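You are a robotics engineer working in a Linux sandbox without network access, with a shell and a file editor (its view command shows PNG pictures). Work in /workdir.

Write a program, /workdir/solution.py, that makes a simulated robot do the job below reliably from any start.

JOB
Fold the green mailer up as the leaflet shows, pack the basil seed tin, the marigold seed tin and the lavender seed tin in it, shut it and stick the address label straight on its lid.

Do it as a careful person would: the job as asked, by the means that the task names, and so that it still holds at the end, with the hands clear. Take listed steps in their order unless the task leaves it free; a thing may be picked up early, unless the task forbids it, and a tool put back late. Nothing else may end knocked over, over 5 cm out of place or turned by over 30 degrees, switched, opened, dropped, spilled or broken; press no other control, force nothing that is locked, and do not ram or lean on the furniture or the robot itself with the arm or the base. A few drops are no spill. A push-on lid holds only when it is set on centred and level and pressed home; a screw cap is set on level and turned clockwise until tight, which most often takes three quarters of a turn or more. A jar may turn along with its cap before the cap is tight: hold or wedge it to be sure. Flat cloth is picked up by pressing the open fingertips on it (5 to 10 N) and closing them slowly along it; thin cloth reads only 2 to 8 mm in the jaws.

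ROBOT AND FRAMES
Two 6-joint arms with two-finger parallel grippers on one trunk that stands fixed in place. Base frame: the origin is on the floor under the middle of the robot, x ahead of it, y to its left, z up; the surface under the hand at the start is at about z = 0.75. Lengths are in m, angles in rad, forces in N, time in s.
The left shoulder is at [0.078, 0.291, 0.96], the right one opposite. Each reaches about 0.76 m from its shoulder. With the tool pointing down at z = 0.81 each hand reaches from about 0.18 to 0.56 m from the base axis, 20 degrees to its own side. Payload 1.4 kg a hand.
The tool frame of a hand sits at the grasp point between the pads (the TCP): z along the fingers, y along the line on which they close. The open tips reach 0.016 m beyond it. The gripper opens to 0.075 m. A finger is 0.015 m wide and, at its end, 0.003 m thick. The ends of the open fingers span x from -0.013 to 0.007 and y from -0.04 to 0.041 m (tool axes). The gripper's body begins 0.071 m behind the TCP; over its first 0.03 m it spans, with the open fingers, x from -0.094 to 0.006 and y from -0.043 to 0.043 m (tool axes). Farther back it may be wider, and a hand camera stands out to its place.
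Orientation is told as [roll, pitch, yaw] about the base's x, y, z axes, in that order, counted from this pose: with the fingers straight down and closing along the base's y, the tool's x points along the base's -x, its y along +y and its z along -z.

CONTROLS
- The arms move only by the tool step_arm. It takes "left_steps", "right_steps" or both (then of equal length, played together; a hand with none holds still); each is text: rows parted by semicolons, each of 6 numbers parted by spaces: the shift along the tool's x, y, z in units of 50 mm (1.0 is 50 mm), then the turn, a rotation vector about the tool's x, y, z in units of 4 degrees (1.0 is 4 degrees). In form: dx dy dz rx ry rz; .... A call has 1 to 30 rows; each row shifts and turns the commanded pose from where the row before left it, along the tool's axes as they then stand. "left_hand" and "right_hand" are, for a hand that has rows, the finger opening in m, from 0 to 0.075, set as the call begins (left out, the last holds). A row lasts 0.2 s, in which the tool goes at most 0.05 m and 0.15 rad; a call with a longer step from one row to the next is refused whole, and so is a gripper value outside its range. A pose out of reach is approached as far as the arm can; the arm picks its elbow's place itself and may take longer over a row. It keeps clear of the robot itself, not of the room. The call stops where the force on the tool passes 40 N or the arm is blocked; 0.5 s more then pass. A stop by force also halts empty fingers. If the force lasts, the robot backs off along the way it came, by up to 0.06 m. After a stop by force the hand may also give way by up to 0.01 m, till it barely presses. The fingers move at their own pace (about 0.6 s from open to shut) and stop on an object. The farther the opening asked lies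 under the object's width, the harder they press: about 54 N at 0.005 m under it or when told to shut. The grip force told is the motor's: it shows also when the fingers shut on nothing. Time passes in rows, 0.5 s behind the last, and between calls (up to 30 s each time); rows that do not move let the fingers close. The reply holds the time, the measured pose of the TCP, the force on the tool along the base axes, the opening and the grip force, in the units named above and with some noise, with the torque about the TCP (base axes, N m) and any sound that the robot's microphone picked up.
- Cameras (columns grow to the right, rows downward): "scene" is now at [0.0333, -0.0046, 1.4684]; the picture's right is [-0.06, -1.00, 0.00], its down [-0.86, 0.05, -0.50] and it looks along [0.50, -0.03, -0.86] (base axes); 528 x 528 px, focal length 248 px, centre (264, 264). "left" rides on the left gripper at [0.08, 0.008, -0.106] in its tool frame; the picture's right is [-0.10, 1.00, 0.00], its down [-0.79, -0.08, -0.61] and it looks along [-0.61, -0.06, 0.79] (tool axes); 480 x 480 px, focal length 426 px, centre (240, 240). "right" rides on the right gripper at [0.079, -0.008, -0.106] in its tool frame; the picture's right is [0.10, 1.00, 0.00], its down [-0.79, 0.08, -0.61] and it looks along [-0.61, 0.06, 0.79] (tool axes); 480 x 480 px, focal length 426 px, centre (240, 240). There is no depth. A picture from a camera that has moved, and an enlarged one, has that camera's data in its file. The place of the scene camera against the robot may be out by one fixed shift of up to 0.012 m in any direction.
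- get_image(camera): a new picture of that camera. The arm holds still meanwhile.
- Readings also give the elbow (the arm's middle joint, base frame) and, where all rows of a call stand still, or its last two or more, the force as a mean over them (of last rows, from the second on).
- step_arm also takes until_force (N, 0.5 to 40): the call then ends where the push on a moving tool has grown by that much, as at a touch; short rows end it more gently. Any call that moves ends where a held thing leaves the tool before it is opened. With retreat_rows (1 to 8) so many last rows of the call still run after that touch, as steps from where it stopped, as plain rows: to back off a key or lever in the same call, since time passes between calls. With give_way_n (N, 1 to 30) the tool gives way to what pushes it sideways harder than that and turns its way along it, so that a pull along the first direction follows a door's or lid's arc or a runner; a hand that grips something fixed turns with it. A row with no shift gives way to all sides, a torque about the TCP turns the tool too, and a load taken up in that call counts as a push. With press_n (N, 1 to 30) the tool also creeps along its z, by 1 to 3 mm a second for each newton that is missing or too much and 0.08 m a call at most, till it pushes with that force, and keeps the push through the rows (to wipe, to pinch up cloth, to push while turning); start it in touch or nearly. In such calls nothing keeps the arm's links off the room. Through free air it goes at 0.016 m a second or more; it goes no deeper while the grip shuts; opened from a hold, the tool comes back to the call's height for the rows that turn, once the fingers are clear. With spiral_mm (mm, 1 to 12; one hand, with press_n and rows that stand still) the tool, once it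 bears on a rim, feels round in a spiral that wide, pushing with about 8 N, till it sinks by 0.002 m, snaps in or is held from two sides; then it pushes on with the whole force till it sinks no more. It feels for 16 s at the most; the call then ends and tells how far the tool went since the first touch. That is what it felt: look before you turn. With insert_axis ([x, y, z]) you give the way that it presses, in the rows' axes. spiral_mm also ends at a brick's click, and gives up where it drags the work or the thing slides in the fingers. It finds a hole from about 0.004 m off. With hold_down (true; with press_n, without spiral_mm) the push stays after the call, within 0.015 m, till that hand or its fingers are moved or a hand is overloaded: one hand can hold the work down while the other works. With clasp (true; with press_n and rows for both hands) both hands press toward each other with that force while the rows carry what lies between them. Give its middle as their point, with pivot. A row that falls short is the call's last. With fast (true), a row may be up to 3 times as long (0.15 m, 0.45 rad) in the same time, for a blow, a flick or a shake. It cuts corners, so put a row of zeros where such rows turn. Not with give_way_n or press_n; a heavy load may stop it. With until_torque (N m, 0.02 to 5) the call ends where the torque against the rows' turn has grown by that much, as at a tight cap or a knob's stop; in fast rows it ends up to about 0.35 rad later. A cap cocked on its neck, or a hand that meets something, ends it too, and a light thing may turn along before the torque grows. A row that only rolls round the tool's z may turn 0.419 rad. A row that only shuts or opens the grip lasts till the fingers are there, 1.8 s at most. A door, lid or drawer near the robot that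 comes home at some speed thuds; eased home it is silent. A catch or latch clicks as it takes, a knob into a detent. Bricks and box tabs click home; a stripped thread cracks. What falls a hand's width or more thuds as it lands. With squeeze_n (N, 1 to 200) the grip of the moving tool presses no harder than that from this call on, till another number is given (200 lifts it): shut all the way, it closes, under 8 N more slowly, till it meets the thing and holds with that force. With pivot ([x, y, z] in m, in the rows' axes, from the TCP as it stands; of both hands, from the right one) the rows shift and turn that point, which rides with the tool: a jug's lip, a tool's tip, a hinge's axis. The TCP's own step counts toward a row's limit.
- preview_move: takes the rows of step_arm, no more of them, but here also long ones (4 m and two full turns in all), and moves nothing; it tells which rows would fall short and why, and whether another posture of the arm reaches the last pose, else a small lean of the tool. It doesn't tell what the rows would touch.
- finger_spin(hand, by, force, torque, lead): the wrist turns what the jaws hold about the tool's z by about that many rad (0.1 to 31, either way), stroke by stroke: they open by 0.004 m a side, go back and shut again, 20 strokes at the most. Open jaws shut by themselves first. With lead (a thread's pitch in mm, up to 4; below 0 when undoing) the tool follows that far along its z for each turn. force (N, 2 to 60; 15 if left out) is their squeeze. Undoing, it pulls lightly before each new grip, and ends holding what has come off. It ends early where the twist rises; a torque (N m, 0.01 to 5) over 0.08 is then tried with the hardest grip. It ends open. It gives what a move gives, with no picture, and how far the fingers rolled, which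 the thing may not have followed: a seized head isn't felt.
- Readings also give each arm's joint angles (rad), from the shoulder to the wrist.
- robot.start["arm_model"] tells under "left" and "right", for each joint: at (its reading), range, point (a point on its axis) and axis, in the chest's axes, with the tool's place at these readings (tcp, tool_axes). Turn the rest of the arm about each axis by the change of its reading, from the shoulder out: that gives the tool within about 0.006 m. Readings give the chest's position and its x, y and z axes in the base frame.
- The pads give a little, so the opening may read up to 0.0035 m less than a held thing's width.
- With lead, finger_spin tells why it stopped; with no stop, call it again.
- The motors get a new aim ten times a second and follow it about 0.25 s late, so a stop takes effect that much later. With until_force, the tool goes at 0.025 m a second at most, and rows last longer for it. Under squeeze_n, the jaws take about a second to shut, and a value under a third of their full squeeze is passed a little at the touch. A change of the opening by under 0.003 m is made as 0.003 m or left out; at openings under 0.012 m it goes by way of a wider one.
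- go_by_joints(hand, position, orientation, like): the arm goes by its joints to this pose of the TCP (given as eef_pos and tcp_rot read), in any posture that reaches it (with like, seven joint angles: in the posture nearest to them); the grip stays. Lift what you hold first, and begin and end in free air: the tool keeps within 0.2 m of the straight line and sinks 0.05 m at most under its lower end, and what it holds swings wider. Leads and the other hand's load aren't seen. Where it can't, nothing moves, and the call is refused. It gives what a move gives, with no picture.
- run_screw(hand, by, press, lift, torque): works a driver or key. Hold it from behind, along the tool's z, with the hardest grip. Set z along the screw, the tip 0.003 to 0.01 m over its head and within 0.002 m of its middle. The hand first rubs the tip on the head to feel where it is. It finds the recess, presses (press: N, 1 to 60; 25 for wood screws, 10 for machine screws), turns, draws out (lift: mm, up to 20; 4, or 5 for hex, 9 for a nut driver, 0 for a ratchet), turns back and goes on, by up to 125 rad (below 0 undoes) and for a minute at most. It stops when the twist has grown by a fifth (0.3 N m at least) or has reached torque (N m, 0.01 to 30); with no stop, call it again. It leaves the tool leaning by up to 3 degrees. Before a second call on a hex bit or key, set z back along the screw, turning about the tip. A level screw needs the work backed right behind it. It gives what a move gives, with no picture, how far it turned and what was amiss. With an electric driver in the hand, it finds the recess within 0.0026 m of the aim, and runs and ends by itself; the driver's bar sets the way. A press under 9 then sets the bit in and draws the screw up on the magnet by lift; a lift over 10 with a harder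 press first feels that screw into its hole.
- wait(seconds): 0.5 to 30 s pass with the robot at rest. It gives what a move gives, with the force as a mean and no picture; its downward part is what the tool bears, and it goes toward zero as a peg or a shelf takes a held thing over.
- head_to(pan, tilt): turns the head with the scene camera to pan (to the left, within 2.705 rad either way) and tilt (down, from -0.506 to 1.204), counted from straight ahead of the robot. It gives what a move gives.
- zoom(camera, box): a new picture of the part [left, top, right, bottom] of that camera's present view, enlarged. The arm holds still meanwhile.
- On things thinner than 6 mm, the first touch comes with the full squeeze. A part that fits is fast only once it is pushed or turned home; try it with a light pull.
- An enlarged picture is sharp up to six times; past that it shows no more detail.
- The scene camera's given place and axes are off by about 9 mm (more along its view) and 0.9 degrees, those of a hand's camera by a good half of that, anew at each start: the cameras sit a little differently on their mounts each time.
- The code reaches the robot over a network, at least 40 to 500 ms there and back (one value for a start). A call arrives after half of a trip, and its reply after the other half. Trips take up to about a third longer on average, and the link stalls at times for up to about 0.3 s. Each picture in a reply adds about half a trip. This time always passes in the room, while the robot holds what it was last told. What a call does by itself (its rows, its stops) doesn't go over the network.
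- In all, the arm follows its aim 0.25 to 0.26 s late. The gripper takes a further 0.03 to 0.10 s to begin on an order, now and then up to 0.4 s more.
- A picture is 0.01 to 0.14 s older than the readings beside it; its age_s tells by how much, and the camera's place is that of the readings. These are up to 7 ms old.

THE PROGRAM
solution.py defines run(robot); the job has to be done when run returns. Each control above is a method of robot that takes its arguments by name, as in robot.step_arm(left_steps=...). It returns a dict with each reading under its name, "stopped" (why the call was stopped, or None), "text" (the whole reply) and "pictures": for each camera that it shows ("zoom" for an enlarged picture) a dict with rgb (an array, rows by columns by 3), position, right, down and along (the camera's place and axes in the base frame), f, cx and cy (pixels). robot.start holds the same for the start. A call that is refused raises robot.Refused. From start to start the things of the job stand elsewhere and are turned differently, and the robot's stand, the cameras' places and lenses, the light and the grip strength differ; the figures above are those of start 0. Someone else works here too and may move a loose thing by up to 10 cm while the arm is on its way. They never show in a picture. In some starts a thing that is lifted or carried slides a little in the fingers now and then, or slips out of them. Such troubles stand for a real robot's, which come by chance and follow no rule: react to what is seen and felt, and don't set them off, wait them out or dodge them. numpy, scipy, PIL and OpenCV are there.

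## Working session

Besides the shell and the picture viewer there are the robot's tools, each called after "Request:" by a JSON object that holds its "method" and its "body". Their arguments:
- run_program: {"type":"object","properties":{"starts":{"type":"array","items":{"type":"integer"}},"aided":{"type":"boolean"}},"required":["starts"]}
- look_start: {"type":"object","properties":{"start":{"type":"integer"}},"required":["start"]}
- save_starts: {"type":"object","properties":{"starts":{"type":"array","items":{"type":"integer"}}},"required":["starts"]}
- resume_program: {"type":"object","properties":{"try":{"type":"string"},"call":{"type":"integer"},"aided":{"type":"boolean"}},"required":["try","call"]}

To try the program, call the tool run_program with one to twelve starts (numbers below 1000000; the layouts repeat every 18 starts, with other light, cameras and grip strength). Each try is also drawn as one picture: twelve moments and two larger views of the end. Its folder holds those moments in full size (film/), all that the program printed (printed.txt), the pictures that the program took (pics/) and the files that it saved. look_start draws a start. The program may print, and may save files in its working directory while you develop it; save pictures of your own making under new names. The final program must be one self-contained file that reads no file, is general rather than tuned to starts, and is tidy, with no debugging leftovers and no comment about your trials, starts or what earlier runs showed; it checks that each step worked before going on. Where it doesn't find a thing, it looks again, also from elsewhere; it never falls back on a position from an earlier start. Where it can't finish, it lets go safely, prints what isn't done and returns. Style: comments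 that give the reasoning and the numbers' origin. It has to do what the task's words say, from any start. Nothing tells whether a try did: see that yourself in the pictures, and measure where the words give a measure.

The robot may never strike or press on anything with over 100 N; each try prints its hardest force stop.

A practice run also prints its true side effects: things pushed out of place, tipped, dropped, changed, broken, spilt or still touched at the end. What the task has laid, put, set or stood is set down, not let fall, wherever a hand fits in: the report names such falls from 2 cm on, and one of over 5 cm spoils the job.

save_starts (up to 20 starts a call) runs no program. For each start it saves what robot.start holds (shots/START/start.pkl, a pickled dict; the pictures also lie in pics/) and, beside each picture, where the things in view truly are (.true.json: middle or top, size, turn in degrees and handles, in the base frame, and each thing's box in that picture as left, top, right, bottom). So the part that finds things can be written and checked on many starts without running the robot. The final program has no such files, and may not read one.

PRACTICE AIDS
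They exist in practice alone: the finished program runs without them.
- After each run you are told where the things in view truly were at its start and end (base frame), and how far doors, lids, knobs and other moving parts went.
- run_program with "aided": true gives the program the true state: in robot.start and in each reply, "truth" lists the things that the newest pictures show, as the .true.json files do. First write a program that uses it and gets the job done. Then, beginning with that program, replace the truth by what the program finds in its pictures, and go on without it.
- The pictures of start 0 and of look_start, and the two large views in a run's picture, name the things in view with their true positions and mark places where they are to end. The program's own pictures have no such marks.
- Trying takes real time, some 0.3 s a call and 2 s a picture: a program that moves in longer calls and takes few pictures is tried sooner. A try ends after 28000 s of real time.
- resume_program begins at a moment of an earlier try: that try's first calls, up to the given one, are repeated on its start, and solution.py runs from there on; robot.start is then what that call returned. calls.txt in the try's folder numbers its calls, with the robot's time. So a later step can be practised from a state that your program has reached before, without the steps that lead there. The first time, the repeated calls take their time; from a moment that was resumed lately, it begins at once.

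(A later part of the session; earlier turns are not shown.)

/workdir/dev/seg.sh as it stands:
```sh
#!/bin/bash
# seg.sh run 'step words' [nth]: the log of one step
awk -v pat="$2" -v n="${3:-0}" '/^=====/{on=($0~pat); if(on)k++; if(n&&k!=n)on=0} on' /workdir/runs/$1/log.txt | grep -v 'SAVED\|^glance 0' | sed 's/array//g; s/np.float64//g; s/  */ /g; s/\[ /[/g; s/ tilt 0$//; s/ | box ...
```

```bash
cd /workdir && cat src/b_motion.py
```

```text
# ---------------------------------------------------------------- keeping clear

def block(centre, size):
    """An obstacle: centre is a pose or a point."""
    centre = np.asarray(centre, float)
    return inverse(centre if centre.ndim == 2 else shift(*centre)), np.array(size) / 2


ROBOT = [block((-30, 0, 700), (90, 90, 1400)), block((50, 0, 825), (240, 850, 80))]  # its pole and its shoulders' plate


def mailer_blocks(frame, angles, above=-np.inf):
    """The panels that reach higher than above."""
    poses = panel_poses(angles)
    return [block(frame @ poses[name] @ shift(*(p.min(0) + p.max(0)) / 2), np.ptp(p, axis=0) + 2 * Z)
            for name, (_, _, _, p) in PANELS.items() if apply(poses[name], p)[:, 2].max() > above]


# Balls (x, y, z, radius) that fill a finger and the hand, from the fingertips; after the given sizes and
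# the hand cameras' pictures. A finger is a wedge: straight on the camera's side, sloping on the other.
FINGER = np.array([(0, 1, -4, 5), (-3, 2, -15, 8), (-11, 3, -28, 13), (-6, 6, -45, 12), (-32, 6, -48, 12),
                   (-8, 11, -66, 15), (-42, 11, -67, 15), (-78, 12, -74, 16)], float)
PALM = np.array([(x, y, -92, 22) for x in (-14, -45, -76) for y in (-26, 0, 26)] +
                [(-44, 0, -128, 31), (-44, 0, -155, 31), (20, 0, -136, 14), (50, 0, -136, 14), (86, 0, -135, 27)], float)


def hand_balls(width):
    finger = FINGER + (0, width / 2, 0, 0)
    return np.vstack([finger, finger * (1, -1, 1, 1), PALM])


def placed(balls, at):
    return np.c_[apply(at, balls[:, :3]), balls[:, 3]]


def arm_balls(arm, q, width):
    """Balls that fill the hand, the wrist and forearm, and the upper arm with the shoulder."""
    tcp, p, axes = arm.chain(arm.true_joints(q))
    tcp, p = arm.stand @ tcp, apply(arm.stand, p)
    wrist = p[4] + axes[4] * ((p[5] - p[4]) @ axes[4])
    fore = [wrist + np.outer([-20, 18, 55], axes[4]), p[3] + np.outer([-20, 20], axes[3]), np.linspace(p[2], p[3], 7)]
    upper = [np.linspace(p[1], p[2], 5)[:-1], p[0] - np.outer([0, 45], Z)]
    return placed(hand_balls(width), tcp @ TIP), np.c_[np.vstack(fore), [44, 46, 50, 44, 44] + [38] * 7], np.c_[np.vstack(upper), np.full(6, 50)]


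def apart(a, b):
    return (cdist(a[:, :3], b[:, :3]) - a[:, 3:] - b[:, 3]).min()


class Obstacles:
    def __init__(self, blocks, balls=np.array([[0, 0, 0, 0.0]])):
        self.blocks, self.balls = blocks, balls

    def distance(self, centres, radii=0):
        """From the blocks to a set of balls, or to each of a stack of sets."""
        least = np.inf
        for frame, half in self.blocks:
            beyond = np.abs(apply(frame, centres)) - half
            outside = np.sqrt((np.maximum(beyond, 0) ** 2).sum(-1))
            least = np.minimum(least, (outside + np.minimum(beyond.max(-1), 0) - radii).min(-1))
        return least

    def clearance(self, arm, q, width):
        hand, fore, upper = arm_balls(arm, q, width)
        moving = np.vstack([hand, fore])
        return min(self.distance(moving[:, :3], moving[:, 3]), apart(self.balls, moving),
                   apart(upper, np.vstack([hand, self.balls])), apart(hand[-3:], fore[3:]) + 12)


def find_route(arm, start, goal, width, obstacles):
    """Joint-space corners from start to goal that keep clear; grows a tree from either end."""
    def clearance(q):
        return obstacles.clearance(arm, q, width)

    ends = [(q, clearance(q)) for q in (start, goal)]

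    def free(a, b):
        for q in np.linspace(a, b, 2 + int(np.abs(b - a) @ LEVER / 14))[1:]:
            # 22 mm on the way, less only next to an end that is itself closer to something
            need = min([22] + [c - 2 + .05 * np.abs(q - end) @ LEVER for end, c in ends])
            if clearance(q) < need or not arm.regular(q):
                return False
        return True

    if free(start, goal):
        return [goal]
    random, trees = np.random.default_rng(0), ([[start]], [[goal]])
    for attempt in range(400):
        via = start + (goal - start) * random.choice([0, .5, 1]) + random.normal(size=6) * min(.15 + attempt / 150, .6)
        via = np.clip(via, arm.range[:, 0] + .1, arm.range[:, 1] - .1)
        if not arm.regular(via) or clearance(via) < 22:
            continue
        ways = [min(tree, key=lambda way: np.abs(way[-1] - via) @ LEVER) for tree in trees]
        joined = [free(way[-1], via) for way in ways]
        if all(joined):
            corners, route = ways[0] + [via] + ways[1][::-1], [start]
            while len(corners) > 1:
                far = next(i for i in range(len(corners) - 1, 0, -1) if i == 1 or free(corners[0], corners[i]))
                corners = corners[far:]
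                route.append(corners[0])
            return route[1:]
        for tree, way, ok in zip(trees, ways, joined):
            if ok:
                tree.append(way + [via])
    raise Trouble(f"no clear way for the {arm.name} hand")


# ---------------------------------------------------------------- choosing a place on the table

def card_points(angles):
    poses = panel_poses(angles)
    points = np.vstack([apply(poses[name], np.vstack([p, (p + np.roll(p, 1, 0)) / 2])) for name, (_, _, _, p) in PANELS.items()])
    return points[np.unique(np.round(points / 25), axis=0, return_index=True)[1]]


def grid(*axes):
    return np.stack(np.meshgrid(*axes), -1).reshape(-1, len(axes))


class Role:
    """What a hand does in a part of a step: the telling poses (box frame) with their openings, the
    force with which it presses down in the first of them, and what the step needs to carry it out."""

    def __init__(self, side, poses, force=0, how=None):
        self.side, self.poses, self.force, self.how, self.tip = side, poses, force, how, poses[0][0]
        self.balls = np.vstack([placed(hand_balls(width), tip) for tip, width in poses])


def teams(workers, helpers, room=3):
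    """The pairs of roles that the two hands can play without meeting."""
    return [(a, b) for a in workers for b in helpers if a.side != b.side and apart(a.balls, b.balls) > room]


def alone(*roles):
    return [(role,) for role in roles]


class Placer:
    """Rates places (x, y, yaw) of the mailer for a step. A step has parts, and each part is a list of
    the teams that could do it. A rating of 1 is ample room, 0 is none."""

    def __init__(self, arms, things, edge, angles):
        self.arms, self.things, self.edge = arms, Obstacles([*ROBOT, *things]), edge
        self.card, self.robot = card_points(angles), Obstacles(ROBOT)
        # The floor may overhang the table's edge until the folded lid brings the weight forward.
        self.footing = [(x, y, 0) for x in (-35, 35) for y in (-50 if tuck_folded(angles) else -20, 50)]

    def on_table(self, places):
        frames = box_frame(*places.T)
        supported = apply(frames, self.footing)[..., 0].min(-1) - self.edge
        return np.minimum(1 + supported / 15, .3 + self.things.distance(apply(frames, self.card)) / 20)

    def bound(self, role, places):
        """Ratings of the hand and the joints; quick, for many places at once."""
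        frames, rating = box_frame(*places.T), np.ones(len(places))
        for tip, _ in role.poses:
            left = rating > 0
            rating[left] = np.minimum(rating[left], self.arms[role.side].closed_form(frames[left] @ tip)[1] / .3)
        if role.force:  # it needs the table under it
            rating = np.minimum(rating, ((frames @ role.tip)[:, 0, 3] - self.edge - 5) / 25)
        left = rating > 0
        rating[left] = np.minimum(rating[left], self.things.distance(apply(frames[left], role.balls[:, :3]), role.balls[:, 3]) / 25)
        return rating

    def whole_arm(self, role, place):
        """The rating of the rest of the arm, and the balls that the hand and the forearm fill."""
        frame, arm, rating, filled = box_frame(*place), self.arms[role.side], 1, []
        tray = Obstacles([block(frame @ shift(0, 0, 25), (174, 108, 52))])
        for tip, width in role.poses:
            q = arm.closed_form(frame @ tip)[0] - arm.offset
            hand, fore, upper = arm_balls(arm, q, width)
            filled.append((hand, fore))
            rating = min(rating, self.things.distance(fore[:, :3], fore[:, 3]) / 25, apart(upper, hand) / 25, apart(hand[-3:], fore[3:]) / 15,
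                         ((fore[:, 2] - fore[:, 3]).min() - TABLE_Z) / 25, tray.distance(fore[:, :3], fore[:, 3]) / 15)
            if tip[2, 3] < 15 or tip is role.tip:
                # Near its base an arm is so stiff that a touch some mm too deep stops it; 0.6 mm per N is ample.
                j = arm.jacobian(q)[0][:3]
                rating = min(rating, (np.linalg.eigvalsh(j / STIFFNESS @ j.T)[0] - .1) / .5)
            # The robot checks the aim, which lies far below a hand that presses, and it goes by its readings.
            if tip is role.tip:
                q = q - role.force * j[2] / STIFFNESS
                rating = min(rating, .4 + min((q - arm.range[:, 0]).min(), (arm.range[:, 1] - q).min()) / .15)
            aimed = placed(hand_balls(width), arm.chain(q)[0] @ TIP)
            rating = min(rating, .2 + self.robot.distance(aimed[:, :3], aimed[:, 3]) / 20)
        return rating, *map(np.vstack, zip(*filled))

    def together(self, team, place, known):
        """The rating of a team's arms; known keeps those of single roles at this place."""
        known.update({role: self.whole_arm(role, place) for role in team if role not in known})
        ratings, hands, fores = zip(*[known[role] for role in team])
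        if len(team) == 1 or min(ratings) < 0:
            return min(ratings)
        return min(*ratings, apart(fores[0], np.vstack([hands[1], fores[1]])) / 20, apart(hands[0], fores[1]) / 20)

    def bounds(self, part, places):
        """A row of bounds for each team."""
        known = {role: self.bound(role, places) for role in {role for team in part for role in team}}
        return np.array([np.minimum(known[team[0]], known[team[-1]]) for team in part])

    def cast(self, parts, place, bounds=None, least=0):
        """The rating of a place, and the best team for each part. Of teams that are as good, the first."""
        rating, chosen = 1, []
        for part, bound in zip(parts, bounds or [self.bounds(part, place[None])[:, 0] for part in parts]):
            top, best, known = least, None, {}
            for k in np.argsort(-bound, kind="stable"):
                if min(bound[k], rating) <= top or len(known) > (25 if bounds else 200):
                    break
                score = min(bound[k], self.together(part[k], place, known))
                if score > top:
                    top, best = score, part[k]
            if not best:
                return 0, None
            rating = min(rating, top)
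            chosen.append(best)
        return rating, chosen

    def best(self, parts, near):
        """The best place and its rating; of equally good ones, the nearest."""
        best, top, rated = near, -np.inf, 0
        coarse = grid(np.arange(self.edge + 20, 520, 14), np.arange(-300, 170, 16), np.arange(-108, 61, 6))
        for fine in (False, True):
            places = best + grid(*np.outer([5, 6, 2], np.arange(-2, 3))) if fine else coarse
            places = places[self.on_table(places) > 0]
            for part in parts:
                places = places[self.bounds(alone(*{team[0] for team in part}), places).max(0) > 0]
            bounds = [self.bounds(part, places) for part in parts]
            bound = np.min([self.on_table(places)] + [b.max(0) for b in bounds], 0)
            cost = np.hypot(*(places - near)[:, :2].T) / 1500 + np.abs(places - near)[:, 2] / 400
            for k in np.argsort(cost - bound)[:120]:
                if bound[k] - cost[k] > top:
                    rating = min(bound[k], self.cast(parts, places[k], [b[:, k] for b in bounds], max(0, top + cost[k]))[0])
                    if rating > 0 and rating - cost[k] > top:
                        best, top, rated = places[k], rating - cost[k], rating
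        return best, rated

    def way(self, start, goal, grips):
        """Places that lead round the other things toward goal, as far as one of the teams reaches, and that team."""
        vias = (start + goal) / 2 + grid(*np.outer([25, 25, (goal - start)[2] / 10], np.arange(-4, 5)))
        f = np.linspace(0, 1, 13)[:, None, None]
        ways = np.swapaxes((1 - f) ** 2 * start + 2 * f * (1 - f) * (2 * vias - (start + goal) / 2) + f ** 2 * goal, 0, 1)
        lack = 1 - np.minimum(self.on_table(ways.reshape(-1, 3)), 1).reshape(len(ways), -1)
        length = np.linalg.norm(np.diff(ways, axis=1) * [1, 1, 2], axis=2).sum(1)
        way = ways[np.argmin((lack ** 2).sum(1) + length / 300)]

        def merit(ratings):
            ratings = np.minimum.accumulate(ratings)
            count = (ratings > .15).sum()
            return count + min(ratings[count - 1], .6) if count else 0

        bounds, top, best, known = self.bounds(grips, way), 2, None, [{} for _ in way]
        for k in sorted(range(len(grips)), key=lambda k: -merit(bounds[k])):
            if merit(bounds[k]) > top:
                for i in range(0, int(merit(bounds[k])), 2):
                    bounds[k, i] = min(bounds[k, i], self.together(grips[k], way[i], known[i]))
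                if merit(bounds[k]) > top:
                    top, best = merit(bounds[k]), grips[k]
        if not best:
            raise Trouble("the mailer can't be moved from where it lies")
        return way[:int(top)], best


# ---------------------------------------------------------------- moving

def between(a, b, step, twist):
    """Poses after a up to b, at most step mm and twist degrees apart."""
    distance, angle = gap(a, b)
    n = max(1, int(np.ceil(max(distance / step, angle / twist))))
    return [blend(a, b, k / n) for k in range(1, n + 1)]


class Hand:
    """One arm's readings and orders. Its soft, sticky joints are aimed beyond where they are to go:
    by the slack, by what the wanted push bends them, and by a trim learnt from the readings."""

    def __init__(self, start, side):
        self.arm, self.side, self.name, self.adrift = Arm(start, side), side, NAME[side], False
        self.read(start)
        self.start_anew()

    def read(self, reply):
        self.tcp = tcp_pose(reply, self.name)
        # The pose is given with more digits than the joints.
        self.q = self.arm.refine(self.tcp @ TIP, np.array(reply[self.name + "_joint angles"])[JOINTS])
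        self.width = reply[self.name + "_gripper_width"] * 1000
        self.force = np.array(reply[self.name + "_ft_force"])
        self.adrift |= f"{self.name} hand out of reach" in reply.get("text", "")

    def start_anew(self):
        """After a stop, the robot counts rows from where the hand is."""
        self.aim, self.goal, self.target = self.tcp, self.q, self.q
        self.lead, self.trim, self.push = np.zeros(6), np.zeros(6), np.zeros(3)  # lead is the share of the slack, -1 to 1

    @property
    def tip(self):
        return self.arm.tip(self.q)

    @property
    def wanted(self):
        return self.arm.tip(self.goal)

    @property
    def lag(self):
        return self.wanted[:3, 3] - self.tip[:3, 3]

    def aims(self, goals, push, trim):
        """TCP aims for a run of joint goals; push and trim fade to their new values over five rows."""
        aims = []
        for k, goal in enumerate(goals, 1):
            f = min(1, k / min(5, len(goals)))
            force = self.push + f * (push - self.push)
            target = goal + self.trim + f * (trim - self.trim) + force @ self.arm.jacobian(goal)[0][:3] / STIFFNESS
            slack = SLACK + SLACK_BY_LOAD * np.abs(self.arm.gravity(goal))
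            self.lead, self.target = np.clip(self.lead + 8 * (target - self.target) / slack, -1, 1), target
            aims.append(self.arm.chain(target + self.lead * slack)[0])
        self.goal, self.push, self.trim = goals[-1], push, trim
        return aims

    def row(self, aim):
        step, self.aim = inverse(self.aim) @ aim, aim
        return " ".join(f"{v:.5f}" for v in np.r_[step[:3, 3] / 50, np.degrees(log_rot(step[:3, :3])) / 4])

    def corrected_trim(self, limit, free=None):
        """The trim that takes up what the hand lacks (but not along free), pushing with limit N at most."""
        j, _ = self.arm.jacobian(self.q)
        error = j @ (self.goal - self.q)
        if free is not None:
            error[:3] -= free * (error[:3] @ free)
        trim = self.trim + .8 * np.linalg.solve(j, error)
        force = np.linalg.solve(j.T, STIFFNESS * trim)[:3]
        return trim * min(1, limit / (np.linalg.norm(force) + 1e-9))


class Body:
    """Moves of one or both hands. Poses are those of the fingertips, in the base frame."""

    def __init__(self, robot):
        self.robot, self.clicks = robot, 0
        self.hands = {side: Hand(robot.start, side) for side in (RIGHT, LEFT)}

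    def call(self, control, **arguments):
        try:
            reply = getattr(self.robot, control)(**arguments)
        except self.robot.Refused as refusal:
            for hand in self.hands.values():
                hand.start_anew()
                hand.adrift = True
            raise Trouble(f"a move was refused: {refusal}")
        for hand in self.hands.values():
            hand.read(reply)
        self.clicks += "".join(re.findall("heard:.*", reply["text"])).count("click")
        return reply

    def play(self, goals, widths={}, pushes={}, trims={}, **options):
        """Plays lists of joint goals, a row each. Pushes stay until changed, trims end unless given."""
        count = max(map(len, goals.values()))
        aims = {side: self.hands[side].aims(run + run[-1:] * (count - len(run)), np.array(pushes.get(side, self.hands[side].push), float),
                                            trims.get(side, np.zeros(6))) for side, run in goals.items()}
        options.update({NAME[side] + "_hand": width / 1000 for side, width in widths.items()})
        hitches = 0
        while count:
            rows, numbers = {side: [] for side in aims}, []
            for k in range(count):
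                # A call has up to 30 rows, each up to 50 mm and 8.6 degrees long.
                legs = {side: (self.hands[side].aim, run[k]) for side, run in aims.items()}
                parts = max(len(between(*leg, 48, 8.3)) for leg in legs.values())
                if len(numbers) + parts > 30:
                    break
                numbers += [k] * parts
                for side, leg in legs.items():
                    rows[side] += [self.hands[side].row(blend(*leg, (i + 1) / parts)) for i in range(parts)]
            stop = self.call("step_arm", **options, **{NAME[side] + "_steps": ";".join(run) for side, run in rows.items()})["stopped"]
            done = numbers[-1] + 1
            if stop and hitches < 3 and ("left the tool" in stop or not any(f"{NAME[side]} hand" in stop for side in goals)):
                # Card that gives way in the jaws ends a call, and so does a jolt of the hand that holds the
                # mailer down. Both hands then lose their aims, and take them up again.
                row = re.search(r"row (\d+)", stop)
                done, hitches = numbers[min(int(row[1]), len(numbers)) - 1] if row else 0, hitches + 1
                for side, hand in self.hands.items():
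                    aims.setdefault(side, [hand.aim] * count)
                    hand.aim = hand.tcp
            elif stop:
                for hand in self.hands.values():
                    hand.start_anew()
                raise Trouble(f"a move was stopped: {stop}")
            aims, count = {side: run[done:] for side, run in aims.items()}, count - done

    def joint_goals(self, paths, step):
        """Straight legs through each hand's poses; both hands take each leg in the same time."""
        paths = {side: [self.hands[side].wanted] + (p if isinstance(p, list) else [p]) for side, p in paths.items()}
        goals = {side: [] for side in paths}
        for k in range(max(map(len, paths.values())) - 1):
            legs = {side: (p + p[-1:] * (k + 1))[k:k + 2] for side, p in paths.items()}
            n = max(len(between(*leg, step, min(step * .4, 7))) for leg in legs.values())
            for side, leg in legs.items():
                goals[side] += [self.hands[side].arm.solve(blend(*leg, (i + 1) / n)) for i in range(n)]
        return goals

    def move(self, paths, step=12, widths={}, pushes={}, keep=False):
        """step is the way per row of 0.2 s; keep retains the trims."""
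        goals = {side: run + run[-1:] for side, run in self.joint_goals(paths, step).items()}
        self.play(goals, widths, pushes, {side: self.hands[side].trim * keep for side in paths})

    def follow(self, paths, limit, step=8, rows=2, free=None, widths={}, pushes={}):
        """Moves against a resistance: a few rows at a time, each time making up for the lag."""
        goals = self.joint_goals(paths, step)
        for first in range(0, max(map(len, goals.values())), rows):
            self.play({side: run[first:first + rows] for side, run in goals.items()}, {} if first else widths, pushes,
                      {side: self.hands[side].corrected_trim(limit, free) for side in paths})

    def settle(self, side, limit=4, within=1.2, rounds=3, free=None):
        hand = self.hands[side]
        for _ in range(rounds):
            lag = hand.lag if free is None else hand.lag - free * (hand.lag @ free)
            if np.linalg.norm(lag) < within:
                break
            self.play({side: [hand.goal] * 2}, trims={side: hand.corrected_trim(limit, free)})

    def press(self, side, force, rows=5):
        hand = self.hands[side]
        self.play({side: [hand.goal] * rows}, pushes={side: force}, trims={side: hand.trim})

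    def grip(self, side, width, squeeze=200):
        hand = self.hands[side]
        self.play({side: [hand.goal] * (6 if squeeze < 200 else 3)}, {side: width}, trims={side: hand.trim}, squeeze_n=squeeze)

    def obstacles(self, side, blocks):
        other = self.hands[-side]
        return Obstacles(blocks, np.vstack(arm_balls(other.arm, other.q, other.width)))

    def travel(self, side, goal, blocks, width=None):
        """Through free air to a pose or to joint angles, round the blocks and the other arm."""
        hand = self.hands[side]
        goal = hand.arm.solve(goal) if np.ndim(goal) == 2 else np.array(goal, float)
        route = find_route(hand.arm, hand.goal, goal, max(hand.width, width or 0), self.obstacles(side, blocks))
        goals = []
        for a, b in zip([hand.goal] + route, route):
            fine = np.linspace(a, b, 40)
            tcps = [hand.arm.chain(q)[0] for q in fine]
            # Rows of 35 mm or 7 degrees, and no joint faster than 0.12 rad a row.
            rows = np.cumsum([0] + [max(*(gap(s, t) / np.array([35, 7])), np.abs(fine[1] - a).max() / .12, 1e-6)
                                    for s, t in zip(tcps, tcps[1:])])
            goals += [a + (b - a) * f for f in np.interp(np.linspace(0, rows[-1], int(rows[-1]) + 2), rows, np.linspace(0, 1, 40))]
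        self.play({side: goals + [goal]}, {} if width is None else {side: width}, {side: np.zeros(3)})
        if hand.adrift or np.abs(hand.q - goal).max() > .08:
            # The robot has cut a row short and counts on from elsewhere; an absolute order sets that right.
            tcp = hand.arm.chain(goal)[0]
            self.call("go_by_joints", hand=hand.name, position=list(tcp[:3, 3] / 1000), like=list(np.insert(goal, 2, 0)),
                      orientation=list(Rotation.from_matrix(tcp[:3, :3] @ DOWN).as_euler("xyz")))
            hand.aim, hand.lead, hand.adrift = tcp, np.zeros(6), False
            if np.abs(hand.q - goal).max() > .08:
                raise Trouble(f"the {hand.name} hand did not get where it was sent")
```

```bash
cd /workdir && W=210 dev/seg.sh 085_start143 'roll over the left' 1; echo ......; W=210 dev/seg.sh 085_start143 'roll over the right' 1; cat dev/aid.py | head -90
```

```text
===== roll over the left side wall
place [413. -134. -8.] 0.26 [409. -108. -6.] 0.44
pinched L p=[-145 -8 27] lag=[3 2 1] F=[-2 -5 1] w=1.2 | | box [-3 4] -0
lifted L p=[-112 -10 69] lag=[6 4 5] rot=2 F=[-4 -4 -2] w=1.2 | Lo=51 Lt=-0 Li=56 | box [-3 4] -0
let go L p=[-120 -17 85] lag=[4 1 5] F=[0 0 -2] w=30.0 | Lo=22 Li=85 | box [-3 4] -0
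upright L p=[-59 -8 61] lag=[2 2 0] F=[-2 -2 0] w=74.6 | Lo=87 | box [-3 4] -0
 SAYS 752 stopped in row 3 (left hand): the held thing left the tool; the commanded pose is now the measured one
squeezed L p=[-83 -4 27] lag=[0 -2 -1] F=[-3 0 1] w=5.0 R p=[36 -3 -2] lag=[-6 7 6] rot=2 F=[1 -3 24] w=0.0 | Lfe=90 Lo=91 Lt=51 Li=128 | box [-3 4] -0
 SAYS 756 right hand out of reach, approached as far as the arm can: row 4 (row 4: the arm would meet the other arm; short by 0.023 m and 0.07 rad)
far hold R p=[74 -6 51] lag=[0 -3 -1] F=[0 0 13] w=0.0 | | box [-3 4] -0
opened L p=[-95 -12 41] lag=[-15 -1 -6] rot=2 F=[4 2 2] w=57.6 | Lo=77 Lt=28 Li=92 | box [-3 4] -0
 [m1 #9]
swung L p=[-71 11 54] lag=[-7 -3 -6] rot=2 F=[9 -3 10] w=57.2 | Lo=79 Lt=17 Li=104 | box [-4 4] -0
f12 L p=[-71 7 47] lag=[-7 2 -7] F=[8 -5 25] w=56.8 | Lt=11 Li=111 | box [-4 5] -1
f20 L p=[-71 4 40] lag=[-7 4 0] F=[8 -2 31] w=56.2 | Lo=82 Lt=9 Li=115 | box [-4 5] -1
f26 L p=[-71 3 36] lag=[-7 5 3] F=[9 -2 36] w=56.0 | Lo=83 Lt=6 Li=120 | box [-4 5] -1
 SAYS 786 stopped in row 3 (left hand): the force on the tool passed its limit at 111 N
 [m1 #10]
seen [396. -85. -11.] front=88 back=91 lid=-44 tuck=8 Rfe=90 Rbe=90 Ro=90 Rt=90 Ri=90 Rw=-2 Lfe=100 Lo=55 Li=111
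look | front=87 back=88 lid=-40 tuck=7 Rfe=89 Rbe=89 Ro=89 Rt=89 Ri=90 Lfe=88 Lbe=89 Lo=52 Lt=24 Li=86
OFF [1. -1. 1.] Lfe 88(+13) Lbe 89(-89)
......
===== roll over the right side wall
place [426. -160. 0.] 1.00
pinched R p=[86 -29 29] lag=[-2 -1 2] F=[0 0 3] w=1.0 |
stood R p=[84 -25 26] lag=[-1 1 0] F=[1 1 -5] w=1.2 | front=92
left R p=[81 -24 67] lag=[2 0 4] F=[0 -1 -1] w=30.0 | front=88
pinched R p=[83 39 36] lag=[0 -1 0] F=[1 0 4] w=1.2 |
stood R p=[83 26 26] lag=[0 -1 0] F=[1 2 0] w=1.2 | back=92
left R p=[80 9 66] lag=[3 -3 1] F=[1 0 -1] w=30.0 | back=78
pinched R p=[143 -6 27] lag=[0 0 1] F=[2 -1 1] w=1.2 | Rt=1 Ri=85
lifted R p=[106 -6 74] lag=[0 1 -1] F=[1 -3 -2] w=1.2 | Ro=61 Ri=44
let go R p=[114 -15 87] lag=[2 -1 2] F=[0 0 -1] w=30.0 | Ro=29 Ri=76
upright R p=[61 -5 60] lag=[-3 -1 0] F=[2 2 -1] w=74.0 | Ro=84
 SAYS 599 stopped in row 3 (right hand): the held thing left the tool; the commanded pose is now the measured one
 SAYS 601 stopped in row 3 (right hand): the held thing left the tool; the commanded pose is now the measured one
 SAYS 602 stopped in row 4 (right hand): the held thing left the tool; the commanded pose is now the measured one
squeezed R p=[85 -6 27] lag=[-1 0 -1] F=[1 -3 3] w=5.0 L p=[-30 -5 -7] lag=[6 11 11] rot=2 F=[-2 -1 22] w=0.0 | back=81 Ro=91 Rt=51 Ri=128
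far hold L p=[-125 -7 -3] lag=[5 4 6] F=[2 2 14] w=0.0 | Rt=52
opened R p=[108 -11 36] lag=[1 -1 -1] F=[-2 2 -1] w=57.6 | Rt=35 Ri=127
 [m1 #5]
swung R p=[82 7 48] lag=[-4 1 1] F=[-5 0 1] w=57.6 | Rt=48 Ri=128
f12 R p=[83 5 37] lag=[-5 3 3] F=[-4 -3 16] w=58.0 | Rt=60 Ri=120
f20 R p=[85 1 31] lag=[-7 8 9] rot=2 F=[-6 -3 22] w=58.0 | Rt=69 Ri=111
 SAYS 634 heard: click, click
 SAYS 634 stopped in row 5 (right hand): the arm was blocked (hand on something outside); the commanded pose is now the measured one
 [m1 #6]
seen [427. -164. 1.] front=88 back=90 lid=-45 tuck=7 Rfe=90 Rbe=90 Ro=90 Rt=90 Ri=90 Lfe=88 Lbe=91 Lw=-2
look | front=88 back=87 lid=-42 tuck=7 Rfe=89 Rbe=89 Ro=89 Rt=87 Ri=92 Lfe=88 Lbe=89


# ================= dev only: truth, snapshots, save/resume
import pickle,os,time
np.set_printoptions(suppress=True,linewidth=200)
CAL3={1:([7.4,.1,11.9,14.3,28.7,-34.7],[0,.5,-4.8,16.5,-2.4,0]),-1:([-20.1,34.1,-45.8,78.8,-6.5,-24.6],[0,-1,1.6,16.2,7.1,0])}
TN={'front wall':'front','back wall':'back','lid':'lid','tuck flap':'tuck'}
for _s in(1,-1):
    for _a,_b in(('front ear','front ear'),('back ear','back ear'),('outer wall','outer'),('wall top','top'),('inner wall','inner'),('lid wing','wing')): TN[NAME[_s]+' '+_a]=(_b,_s)
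def say(*a): print(*a,file=open('log.txt','a'))
def short(k): return k if isinstance(k,str) else 'RL'[k[1]<0]+''.join(w[0] for w in k[0].split())
class Count:
    def __init__(s,rb,n): s.rb=rb; s.Refused=rb.Refused; s.n=n; s.start=rb.start; s.truth={}; s.last=rb.start; s.note(rb.start)
    def note(s,r):
        s.last=r if 't' in r else s.last
        new={t['name']:t for t in r.get('truth',[])}; s.truth.update(new)
        if 'green mailer' not in new and new.get('green mailer lid',{}).get('now',0)>80:
            l=new['green mailer lid']; s.truth['green mailer']=dict(name='green mailer',centre=[*l['centre'][:2],.751],yaw=np.degrees(np.arctan2(l['axis'][0],-l['axis'][1]))-90,tilt=0)
        for l in r.get('text','').split('\n'):
            if s.n and l.strip() and not l.startswith(('t:','left_','right_','chest','head pan','zoom','truth','left joints','right joints','stops so far','taken')) and 'of its own' not in l and 'joints allow' not in l: say('   SAYS',s.n,l[:260])
    def __getattr__(s,k):
        f=getattr(s.rb,k)
        def g(**kw):
            s.n+=1; r=f(**kw); s.note(r)
            if 'left_ft_force' in r: print(s.n,k[:4],''.join(a[0] for a in('left','right') if a+'_steps' in kw),*['%s %s F%s w%.0f'%(a[0].upper(),np.int32(np.array(r[a+'_eef_pos'])*1000),np.int32(r[a+'_ft_force']),r[a+'_gripper_width']*1000) for a in('left','right')],r.get('stopped') or '',file=open('forces.txt','a'))
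            return r
        return g
def dump(o):
    if isinstance(o,Count): return None
    if isinstance(o,Counter): return o
    if isinstance(o,dict): return {k:dump(v) for k,v in o.items()}
    if isinstance(o,list): return [dump(v) for v in o]
    if type(o).__name__ in globals() and hasattr(o,'__dict__'): return ('OBJ',type(o).__name__,dump(o.__dict__))
    return o
def undump(o,rb):
    if isinstance(o,Counter): return o
    if isinstance(o,dict): return {k:(rb if k=='robot' else undump(v,rb)) for k,v in o.items()}
    if isinstance(o,list): return [undump(v,rb) for v in o]
    if isinstance(o,tuple) and len(o)==3 and isinstance(o[0],str) and o[0]=='OBJ':
        c=globals()[o[1]]; x=c.__new__(c); x.__dict__.update(undump(o[2],rb)); return x
    return o
def save(job,name):
    job.last=None
    pickle.dump((dump(job),job.robot.n,job.robot.truth),open(name+'.pkl','wb')); say('SAVED',name,'call',job.robot.n,'t=%.0f'%job.robot.last.get('t',0))
def load(robot,path):
    d,n,tr=pickle.load(open('/workdir/runs/'+path+'.pkl','rb')); rb=Count(robot,n); rb.truth={**tr,**rb.truth}; j=undump(d,rb); j.clicks=0; j.__dict__.setdefault('wing_bends',{})
    j.arms={sd:h.arm for sd,h in j.hands.items()}; j.calibration.arms=j.arms; rb.start=pickle.load(open('/workdir/runs/'+path.split('/')[0]+'/start.pkl','rb')); pickle.dump(rb.start,open('start.pkl','wb'))
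    return j
def true_state(rb):
    m=rb.truth['green mailer']
    return box_frame(m['centre'][0]*1000,m['centre'][1]*1000,m['yaw']+90),{**dict.fromkeys(PANELS,0),**{TN[n[13:]]:t['now'] for n,t in rb.truth.items() if 'now' in t and n[13:] in TN}}
def gauge(job): return getattr(job,'G',np.eye(4))
def truly(job,name): return apply(gauge(job),np.array(job.robot.truth[name]['centre'])*1000)
def aided(job): return 'green mailer' in job.robot.truth
SHOTS=[]; LASTA={}; DATA=[]
def shot(pic,tag):
    im=cv2.resize(pic['rgb'][...,::-1].copy(),(400,400),interpolation=cv2.INTER_AREA); cv2.putText(im,str(tag),(3,14),0,.5,(0,255,255),1); SHOTS.append(im)
    p=(len(SHOTS)-1)//12*12; S=SHOTS[p:p+12]; S=S+[S[0]*0]*(-len(S)%4); say('   [m%d #%d]'%(p//12,len(SHOTS)-p))
    cv2.imwrite('m%d.jpg'%(p//12),np.vstack([np.hstack(S[i:i+4]) for i in range(0,len(S),4)]))
def angs(a,ref={}): return ' '.join('%s=%.0f'%(short(k),v) for k,v in a.items() if abs(v-ref.get(k,0))>1.5)
def log(job,tag,*sides):
    o='%s'%tag; Bi=inverse(job.frame)
    for s in sides:
        h=job.hands[s]; o+=' %s p=%s lag=%s rot=%.0f F=%s w=%.1f'%(h.name[0].upper(),np.round(apply(Bi,h.tip[:3,3])).astype(int),np.round(Bi[:3,:3]@h.lag).astype(int),gap(h.tip,h.wanted)[1],np.round(Bi[:3,:3]@h.force).astype(int),h.width)
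    if aided(job):
        F,a=true_state(job.robot); F=gauge(job)@F
        o+=' | '+angs(a,{} if tag=='look' else LASTA)+' | box %s %.0f tilt %s'%(np.round(apply(Bi,F[:3,3])[:2]).astype(int),place_of(F)[2]-place_of(job.frame)[2],job.robot.truth['green mailer']['tilt']); LASTA.update({k:v for k,v in a.items() if abs(v-LASTA.get(k,0))>1.5})
    say(o)
def snap(job,tag,*sides,at=(0,20,40),half=170):
    job.zoom(apply(job.frame,at),half); shot(job.last,tag); log(job,tag,*sides)
def handsnap(job,side,tag): job.hand_picture(side); shot(job.last,tag)
def keep(job,kind,**more):
    d=dict(job.last); d['rgb']=cv2.imencode('.png',d['rgb'])[1]; d.pop('truth',0)
    e=dict(kind=kind,data=d,scene=job.calibration.scene,frame=job.frame,angles=dict(job.angles),doing=getattr(job,'doing',''),G=gauge(job),truth=dict(job.robot.truth),**more)
    pickle.dump(e,open('data.pkl','ab'))
def callog(job,side,picture,q,fit):
    keep(job,'cal',side=side,q=q,fit=fit,hq=job.hands[side].q,lead=job.hands[side].lead)
    say('cal',side,None if not fit else nudge_of(inverse(job.frame)@picture.place@inverse(fit[0])).round(1))
def glancelog(job,area):
    keep(job,'glance',area=area); log(job,'glance %.0f'%area)
def tinlog(job,tag,name):
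    if tag in('over','above'): P,q=job.hand_picture(LEFT); keep(job,'tinhand',tag=tag,name=name,tip=job.hands[LEFT].tip,cam=P.place); shot(job.last,tag)
    log(job,tag,LEFT)
    if aided(job) and name+' seed tin' in job.robot.truth:
        t=truly(job,name+' seed tin'); say('     tin in box',apply(inverse(job.frame),t).round(),'in hand',apply(inverse(job.hands[LEFT].tip),t).round(),job.robot.truth[name+' seed tin']['tilt'])
def lablog(job,tag):
    job.hand_picture(RIGHT); keep(job,'labelhand',tag=tag,tip=job.hands[RIGHT].tip,cam=job.arms[RIGHT].camera(job.hands[RIGHT].q)); shot(job.last,tag)
    if tag[:3] not in('lif','bef'): snap(job,tag,RIGHT,at=(0,0,60),half=110); keep(job,'labelscene',tag=tag,tip=job.hands[RIGHT].tip)
    if aided(job):
        t=job.robot.truth['address label']; F=gauge(job)@true_state(job.robot)[0]
```

```bash
cd /workdir && grep -h '^opened\|^swung\|^squeezed [LR] p\|^far hold' runs/08[3-5]_*/log.txt | sed 's/  */ /g; s/\[ /[/g; s/ tilt 0$//; s/rot=[01] //g' | cut -c1-150 | sed 's/ [LR] p=\[[-0-9 ]*\] lag=\[[-0-9 ]*\] \(rot=[0-9] \)\?F=\[[-0-9 ]*\] w=0.0//' | grep -v '^far' | head -70; sed -n '752,790p' runs/085_start143/forces.txt | cut -c1-150
```

```text
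squeezed R p=[83 -5 28] lag=[1 -1 -2] F=[1 -1 3] w=5.0 | Rbe=90 Ro=90 Rt=51 Ri=128 | box [-1 -2] -0
opened R p=[107 -10 35] lag=[2 -2 0] F=[-4 0 -1] w=57.7 | Rt=38 Ri=129 | box [-1 -2] -0
swung R p=[81 9 49] lag=[-3 -1 0] F=[-6 1 2] w=57.3 | Rt=52 Ri=127 | box [-1 -2] -0
squeezed L p=[-83 -5 26] lag=[-1 -1 0] F=[-1 -2 -1] w=5.0 | Lo=91 Lt=51 Li=129 | box [-1 0] 0
opened L p=[-99 -10 41] lag=[-10 -3 -5] rot=2 F=[6 1 2] w=58.3 | Lo=84 Lt=24 Li=106 | box [-1 0] 0
swung L p=[-84 7 47] lag=[6 1 2] F=[7 1 2] w=57.7 | Lo=91 Lt=51 Li=127 | box [-4 -1] 1
squeezed R p=[84 -6 27] lag=[-1 0 -1] F=[-1 -3 4] w=5.0 | Rbe=90 Ro=91 Rt=50 Ri=129 | box [0 -2]
opened R p=[109 -13 36] lag=[1 1 -1] F=[-5 2 -2] w=57.9 | Rt=41 Ri=129 | box [0 -2] -1 tilt 1
swung R p=[80 10 49] lag=[-2 -1 0] F=[-6 -1 0] w=57.8 | Rt=51 Ri=128 | box [1 -1] 0 tilt 1
squeezed L p=[-82 -5 27] lag=[-1 -1 0] F=[-1 -2 2] w=5.0 | Lo=91 Lt=50 Li=130 | box [-1 0] -0
opened L p=[-106 -13 34] lag=[-3 0 2] F=[4 3 0] w=58.6 | Lt=33 Li=126 | box [-1 0] -0
swung L p=[-80 11 50] lag=[2 -4 -1] F=[4 1 2] w=58.4 | Lbe=90 Lt=41 Li=131 | box [-1 1] -1
squeezed R p=[84 -6 27] lag=[0 0 0] F=[0 -3 1] w=5.0 | Ro=90 Rt=53 Ri=126 | box [1 2] -0
opened R p=[108 -12 36] lag=[2 0 0] F=[-3 2 -1] w=58.0 | Rt=40 Ri=129 | box [1 2] -0 tilt 1
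swung R p=[80 8 49] lag=[-2 0 0] F=[-5 1 0] w=57.8 | Rt=51 | box [1 2] -0 tilt 1
squeezed L p=[-83 -6 27] lag=[-1 0 0] F=[-2 -2 3] w=5.0 | Lo=90 Lt=52 Li=127 | box [-1 1] -1
opened L p=[-100 -10 40] lag=[-10 -2 -4] rot=2 F=[4 0 2] w=57.8 | Lo=83 Lt=27 Li=101 | box [-1 1] -1
swung L p=[-73 11 52] lag=[-5 -3 -3] F=[7 0 7] w=57.4 | Lo=86 Lt=19 Li=118 | box [-1 1] -1
squeezed R p=[83 -8 26] lag=[0 2 0] F=[1 -1 1] w=4.9 | Ro=90 Rt=52 Ri=128 | box [1 2] 0
opened R p=[108 -12 36] lag=[1 -1 0] F=[-4 2 -1] w=58.5 | Rt=35 | box [0 3] 0
swung R p=[81 9 50] lag=[-3 -1 -1] F=[-4 1 0] w=58.5 | Rt=47 | box [1 3] 0
squeezed L p=[-83 -5 26] lag=[0 -1 0] F=[-1 -2 2] w=4.9 | Lo=91 Lt=50 Li=130 | box [-1 -1] -0
opened L p=[-100 -10 38] lag=[-10 -2 -2] rot=2 F=[6 1 0] w=58.1 | Lo=85 Lt=26 Li=107 | box [-1 0] -0
swung L p=[-80 8 47] lag=[2 0 2] F=[5 2 0] w=57.8 | Lo=91 Lt=46 Li=129 | box [-1 0] -0
squeezed R p=[83 -6 27] lag=[0 0 0] F=[3 -3 3] w=5.0 | Ro=90 Rt=53 Ri=127 | box [0 0] 0
opened R p=[109 -12 36] lag=[1 0 0] F=[-2 2 0] w=58.7 | Rt=35 Ri=129 | box [0 0] 0
swung R p=[81 10 49] lag=[-3 -2 0] F=[-5 2 1] w=58.3 | Rt=48 | box [0 1] 0
squeezed L p=[-83 -6 26] lag=[-1 0 0] F=[-2 -3 1] w=5.0 | Lfe=90 Lbe=90 Lo=91 Lt=50 Li=129 | box [0 1] -0
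opened L p=[-98 -9 39] lag=[-12 -4 -3] rot=2 F=[5 3 2] w=57.8 | Lo=84 Lt=27 Li=104 | box [0 1] -0
swung L p=[-85 5 41] lag=[7 3 7] rot=2 F=[8 2 0] w=57.8 | Lo=91 Lt=53 Li=126 | box [-4 1] -1 tilt 1
squeezed R p=[83 -6 27] lag=[1 -1 0] F=[0 0 2] w=5.2 | Ro=90 Rt=52 Ri=127 | box [-1 0] 1
opened R p=[108 -12 35] lag=[2 0 1] F=[-3 2 -1] w=57.7 | Rt=39 | box [-1 0] 1
swung R p=[80 8 47] lag=[-2 0 1] F=[-6 1 0] w=57.7 | Rt=51 | box [-1 0] 1 tilt 1
squeezed L p=[-83 -6 26] lag=[-1 0 0] F=[-2 -4 1] w=5.2 | Lbe=90 Lo=90 Lt=52 Li=127 | box [-1 -1] 0
opened L p=[-99 -10 40] lag=[-11 -2 -4] rot=2 F=[5 1 2] w=58.3 | Lo=83 Lt=26 Li=104 | box [-1 -1] 0
swung L p=[-86 3 39] lag=[7 5 10] rot=2 F=[8 2 1] w=58.0 | Lo=91 Lt=53 Li=126 | box [-3 0] 0
squeezed R p=[85 -6 27] lag=[-1 0 -1] F=[1 -3 3] w=5.0 | back=81 Ro=91 Rt=51 Ri=128 | box [1 0]
opened R p=[108 -11 36] lag=[1 -1 -1] F=[-2 2 -1] w=57.6 | Rt=35 Ri=127 | box [1 0] -0
swung R p=[82 7 48] lag=[-4 1 1] F=[-5 0 1] w=57.6 | Rt=48 Ri=128 | box [1 0] -0
squeezed L p=[-83 -4 27] lag=[0 -2 -1] F=[-3 0 1] w=5.0 | Lfe=90 Lo=91 Lt=51 Li=128 | box [-3 4] -
opened L p=[-95 -12 41] lag=[-15 -1 -6] rot=2 F=[4 2 2] w=57.6 | Lo=77 Lt=28 Li=92 | box [-3 4] -0
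swung L p=[-71 11 54] lag=[-7 -3 -6] rot=2 F=[9 -3 10] w=57.2 | Lo=79 Lt=17 Li=104 | box [-4 4] -0
squeezed L p=[-82 -6 27] lag=[-2 -1 0] F=[-1 0 -1] w=5.0 | Lfe=90 Lo=91 Lt=50 Li=129 | box [-1 0] 
opened L p=[-100 -10 40] lag=[-9 -2 -4] rot=2 F=[6 1 2] w=58.0 | Lo=83 Lt=28 Li=101 | box [-1 0] -1
swung L p=[-76 12 53] lag=[-3 -4 -4] F=[7 0 7] w=57.4 | Lo=86 Lt=20 Li=117 | box [-1 0] -1
squeezed L p=[-82 -8 22] lag=[-1 1 4] F=[-1 -1 0] w=5.2 | Lfe=90 Lo=90 Lt=56 Li=123 | box [0 1] -0
opened L p=[-108 -16 30] lag=[-2 3 6] F=[3 2 -1] w=58.6 | Lt=50 Li=120 | box [-1 1] -0
swung L p=[-81 6 44] lag=[3 2 5] F=[6 -1 3] w=58.4 | Lt=57 Li=122 | box [-1 2] -0
861 step r L [401 -16 798] F[ 1 -1  8] w5 R [ 394 -179  818] F[-1  0  2] w0 
862 step r L [401 -16 798] F[ 2 -1  8] w5 R [ 393 -181  815] F[-1  0 14] w0 
863 step l L [395 -14 805] F[ 1 -3  0] w14 R [ 393 -180  815] F[ 0  0 14] w0 
864 step l L [395 -10 809] F[ 1 -3  0] w28 R [ 393 -180  815] F[ 0  0 13] w0 
865 step l L [397  -5 810] F[ 1 -5  1] w44 R [ 393 -180  815] F[ 0  0 14] w0 
866 step l L [399   2 811] F[ 0 -6  1] w58 R [ 393 -180  815] F[ 0  0 13] w0 
867 step l L [403   3 813] F[-2 -1  3] w58 R [ 393 -180  815] F[ 0  0 13] w0 
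868 step l L [407   0 816] F[ 0 -3  2] w58 R [ 393 -180  815] F[-1  0 14] w0 
869 step l L [409  -4 818] F[ 0 -1  0] w58 R [ 393 -180  815] F[-1  0 14] w0 
870 step l L [411  -7 820] F[ 0 -2  5] w58 R [ 393 -180  815] F[-1  1 14] w0 
871 step l L [413 -12 822] F[-1 -2  5] w58 R [ 393 -180  815] F[-1  0 14] w0 
872 step l L [413 -16 824] F[-1 -2  5] w58 R [ 393 -180  815] F[ 0  0 14] w0 
873 step l L [416 -22 823] F[ 0 -3  4] w58 R [ 393 -180  815] F[ 0  0 14] w0 
874 step l L [417 -21 828] F[-1 -1  6] w58 R [ 393 -180  815] F[ 0  0 14] w0 
875 step l L [415 -26 827] F[-1 -2  4] w57 R [ 393 -180  815] F[-1  0 13] w0 
876 step l L [416 -29 828] F[-1 -1  4] w57 R [ 393 -180  815] F[-1  0 14] w0 
877 step l L [416 -27 826] F[ 0 -6  6] w57 R [ 393 -180  815] F[-1  1 14] w0 
879 step l L [412 -18 808] F[-2 -3  4] w58 R [ 393 -178  815] F[ 0  1 12] w0 
880 step l L [409 -18 802] F[-2 -5 17] w58 R [ 394 -178  815] F[ 0  0 12] w0 
881 step l L [406 -16 796] F[-2 -6 24] w58 R [ 394 -178  815] F[ 0  0 13] w0 
882 step l L [405 -16 794] F[-4 -7 29] w59 R [ 394 -178  815] F[ 0  0 13] w0 
883 step l L [411 -21 806] F[-1  0  3] w58 R [ 394 -176  817] F[1 0 0] w0 stopped in row 5 (left hand): the arm was blocked (hand on something outside
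884 step l L [412 -22 807] F[-1  0  3] w58 R [ 394 -176  817] F[0 0 1] w0 
885 step l L [409 -20 842] F[ 0 -1 -2] w58 R [ 394 -175  818] F[0 0 0] w0 
886 step r L [408 -20 842] F[ 0 -1 -1] w58 R [ 394 -175  818] F[0 0 0] w0 
887 step r L [407 -17 842] F[ 0 -1  0] w58 R [ 394 -176  866] F[0 1 0] w0 
888 step l L [227 467 995] F[1 0 0] w58 R [ 394 -176  867] F[ 0  0 -1] w0 
889 step r L [226 466 994] F[2 1 0] w58 R [ 220 -466  990] F[1 0 0] w0 
892 step r L [226 466 994] F[1 2 0] w58 R [344 -51 825] F[-1 -1  0] w30 
894 step r L [226 466 994] F[0 0 0] w58 R [349 -46 785] F[0 0 1] w30 
895 step r L [226 466 994] F[1 0 1] w58 R [349 -40 789] F[ 0  0 -1] w30 
896 step r L [225 466 994] F[1 0 0] w58 R [352 -40 794] F[0 0 0] w30 
897 step r L [225 466 994] F[0 0 1] w58 R [349 -41 793] F[0 0 0] w30 
898 step r L [225 466 994] F[1 0 0] w58 R [349 -41 793] F[-1 -1  0] w2 
899 step r L [225 466 994] F[0 0 0] w58 R [350 -53 794] F[ 0  0 -1] w2 
900 step r L [225 466 994] F[1 0 1] w58 R [350 -63 794] F[ 1  1 -1] w2 
901 step r L [225 466 994] F[0 0 0] w58 R [350 -66 794] F[2 2 0] w2 
902 step r L [225 466 993] F[1 0 0] w58 R [349 -66 793] F[0 0 4] w2 
903 step r L [225 465 993] F[1 1 0] w58 R [349 -67 790] F[0 0 0] w30 
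```

```bash
cd /workdir && grep -n 'STIFFNESS\|SLACK\|^TIP\|^WALL\|^FLOOR\|^EAR_X\|^MID\|^WING\|^LID_Y\|^TUCK' src/a_geo.py | head -20; sed -n '/^def panel_poses/,/^def /p;/^def make_panels/,/^PANELS/p' src/a_geo.py | head -80; ls runs/085_start143
```

```text
124:FLOOR_X, FLOOR_Y = 85.75, 53.5  # creases of the side walls, and of the front and back walls
125:WALL = 49.7                     # height of the walls
126:EAR_X, TOP_X, INNER_X = 83.3, 135.7, 140.5
127:LID_Y, WING_X, TUCK_Y = 103.4, 77.3, 207.0
128:MID = 1.0
188:TIP = shift(0, 0, 16)  # the fingertips end 16 beyond the TCP
192:# its slack (rad, and more for each N m that it bears), and it gives way by 1 / STIFFNESS (rad per N mm).
193:SLACK, SLACK_BY_LOAD = np.array([[6, 3.8, 3, 10, 10.7, 12.5], [2, 2, 2, 6.5, 14, 14]]) / 1000
194:STIFFNESS = np.array([70, 70, 70, 10, 10.5, 10]) * 1000.0
def panel_poses(angles):
    """For each panel, the pose that takes its points from the flat blank to the box frame."""
    poses = {"floor": np.eye(4)}
    for name, (parent, at, axis, _) in PANELS.items():
        if parent:
            poses[name] = poses[parent] @ turn(axis, angles.get(name, 0), at)
    return poses


def rolled(angles, side):
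cal.pkl
calls.txt
data.pkl
film
film.png
forces.txt
log.txt
m0.jpg
m1.jpg
m2.jpg
m3.jpg
m4.jpg
pics
printed.txt
s1.pkl
s10.pkl
s11.pkl
s12.pkl
s13.pkl
s14.pkl
s15.pkl
s16.pkl
s17.pkl
s18.pkl
s19.pkl
s2.pkl
s20.pkl
s21.pkl
s22.pkl
s23.pkl
s24.pkl
s25.pkl
s26.pkl
s27.pkl
s28.pkl
s29.pkl
s3.pkl
s30.pkl
s31.pkl
s32.pkl
s33.pkl
s34.pkl
s35.pkl
s36.pkl
s37.pkl
s38.pkl
s4.pkl
s5.pkl
s6.pkl
s7.pkl
s8.pkl
s9.pkl
solution.py
start.pkl
```

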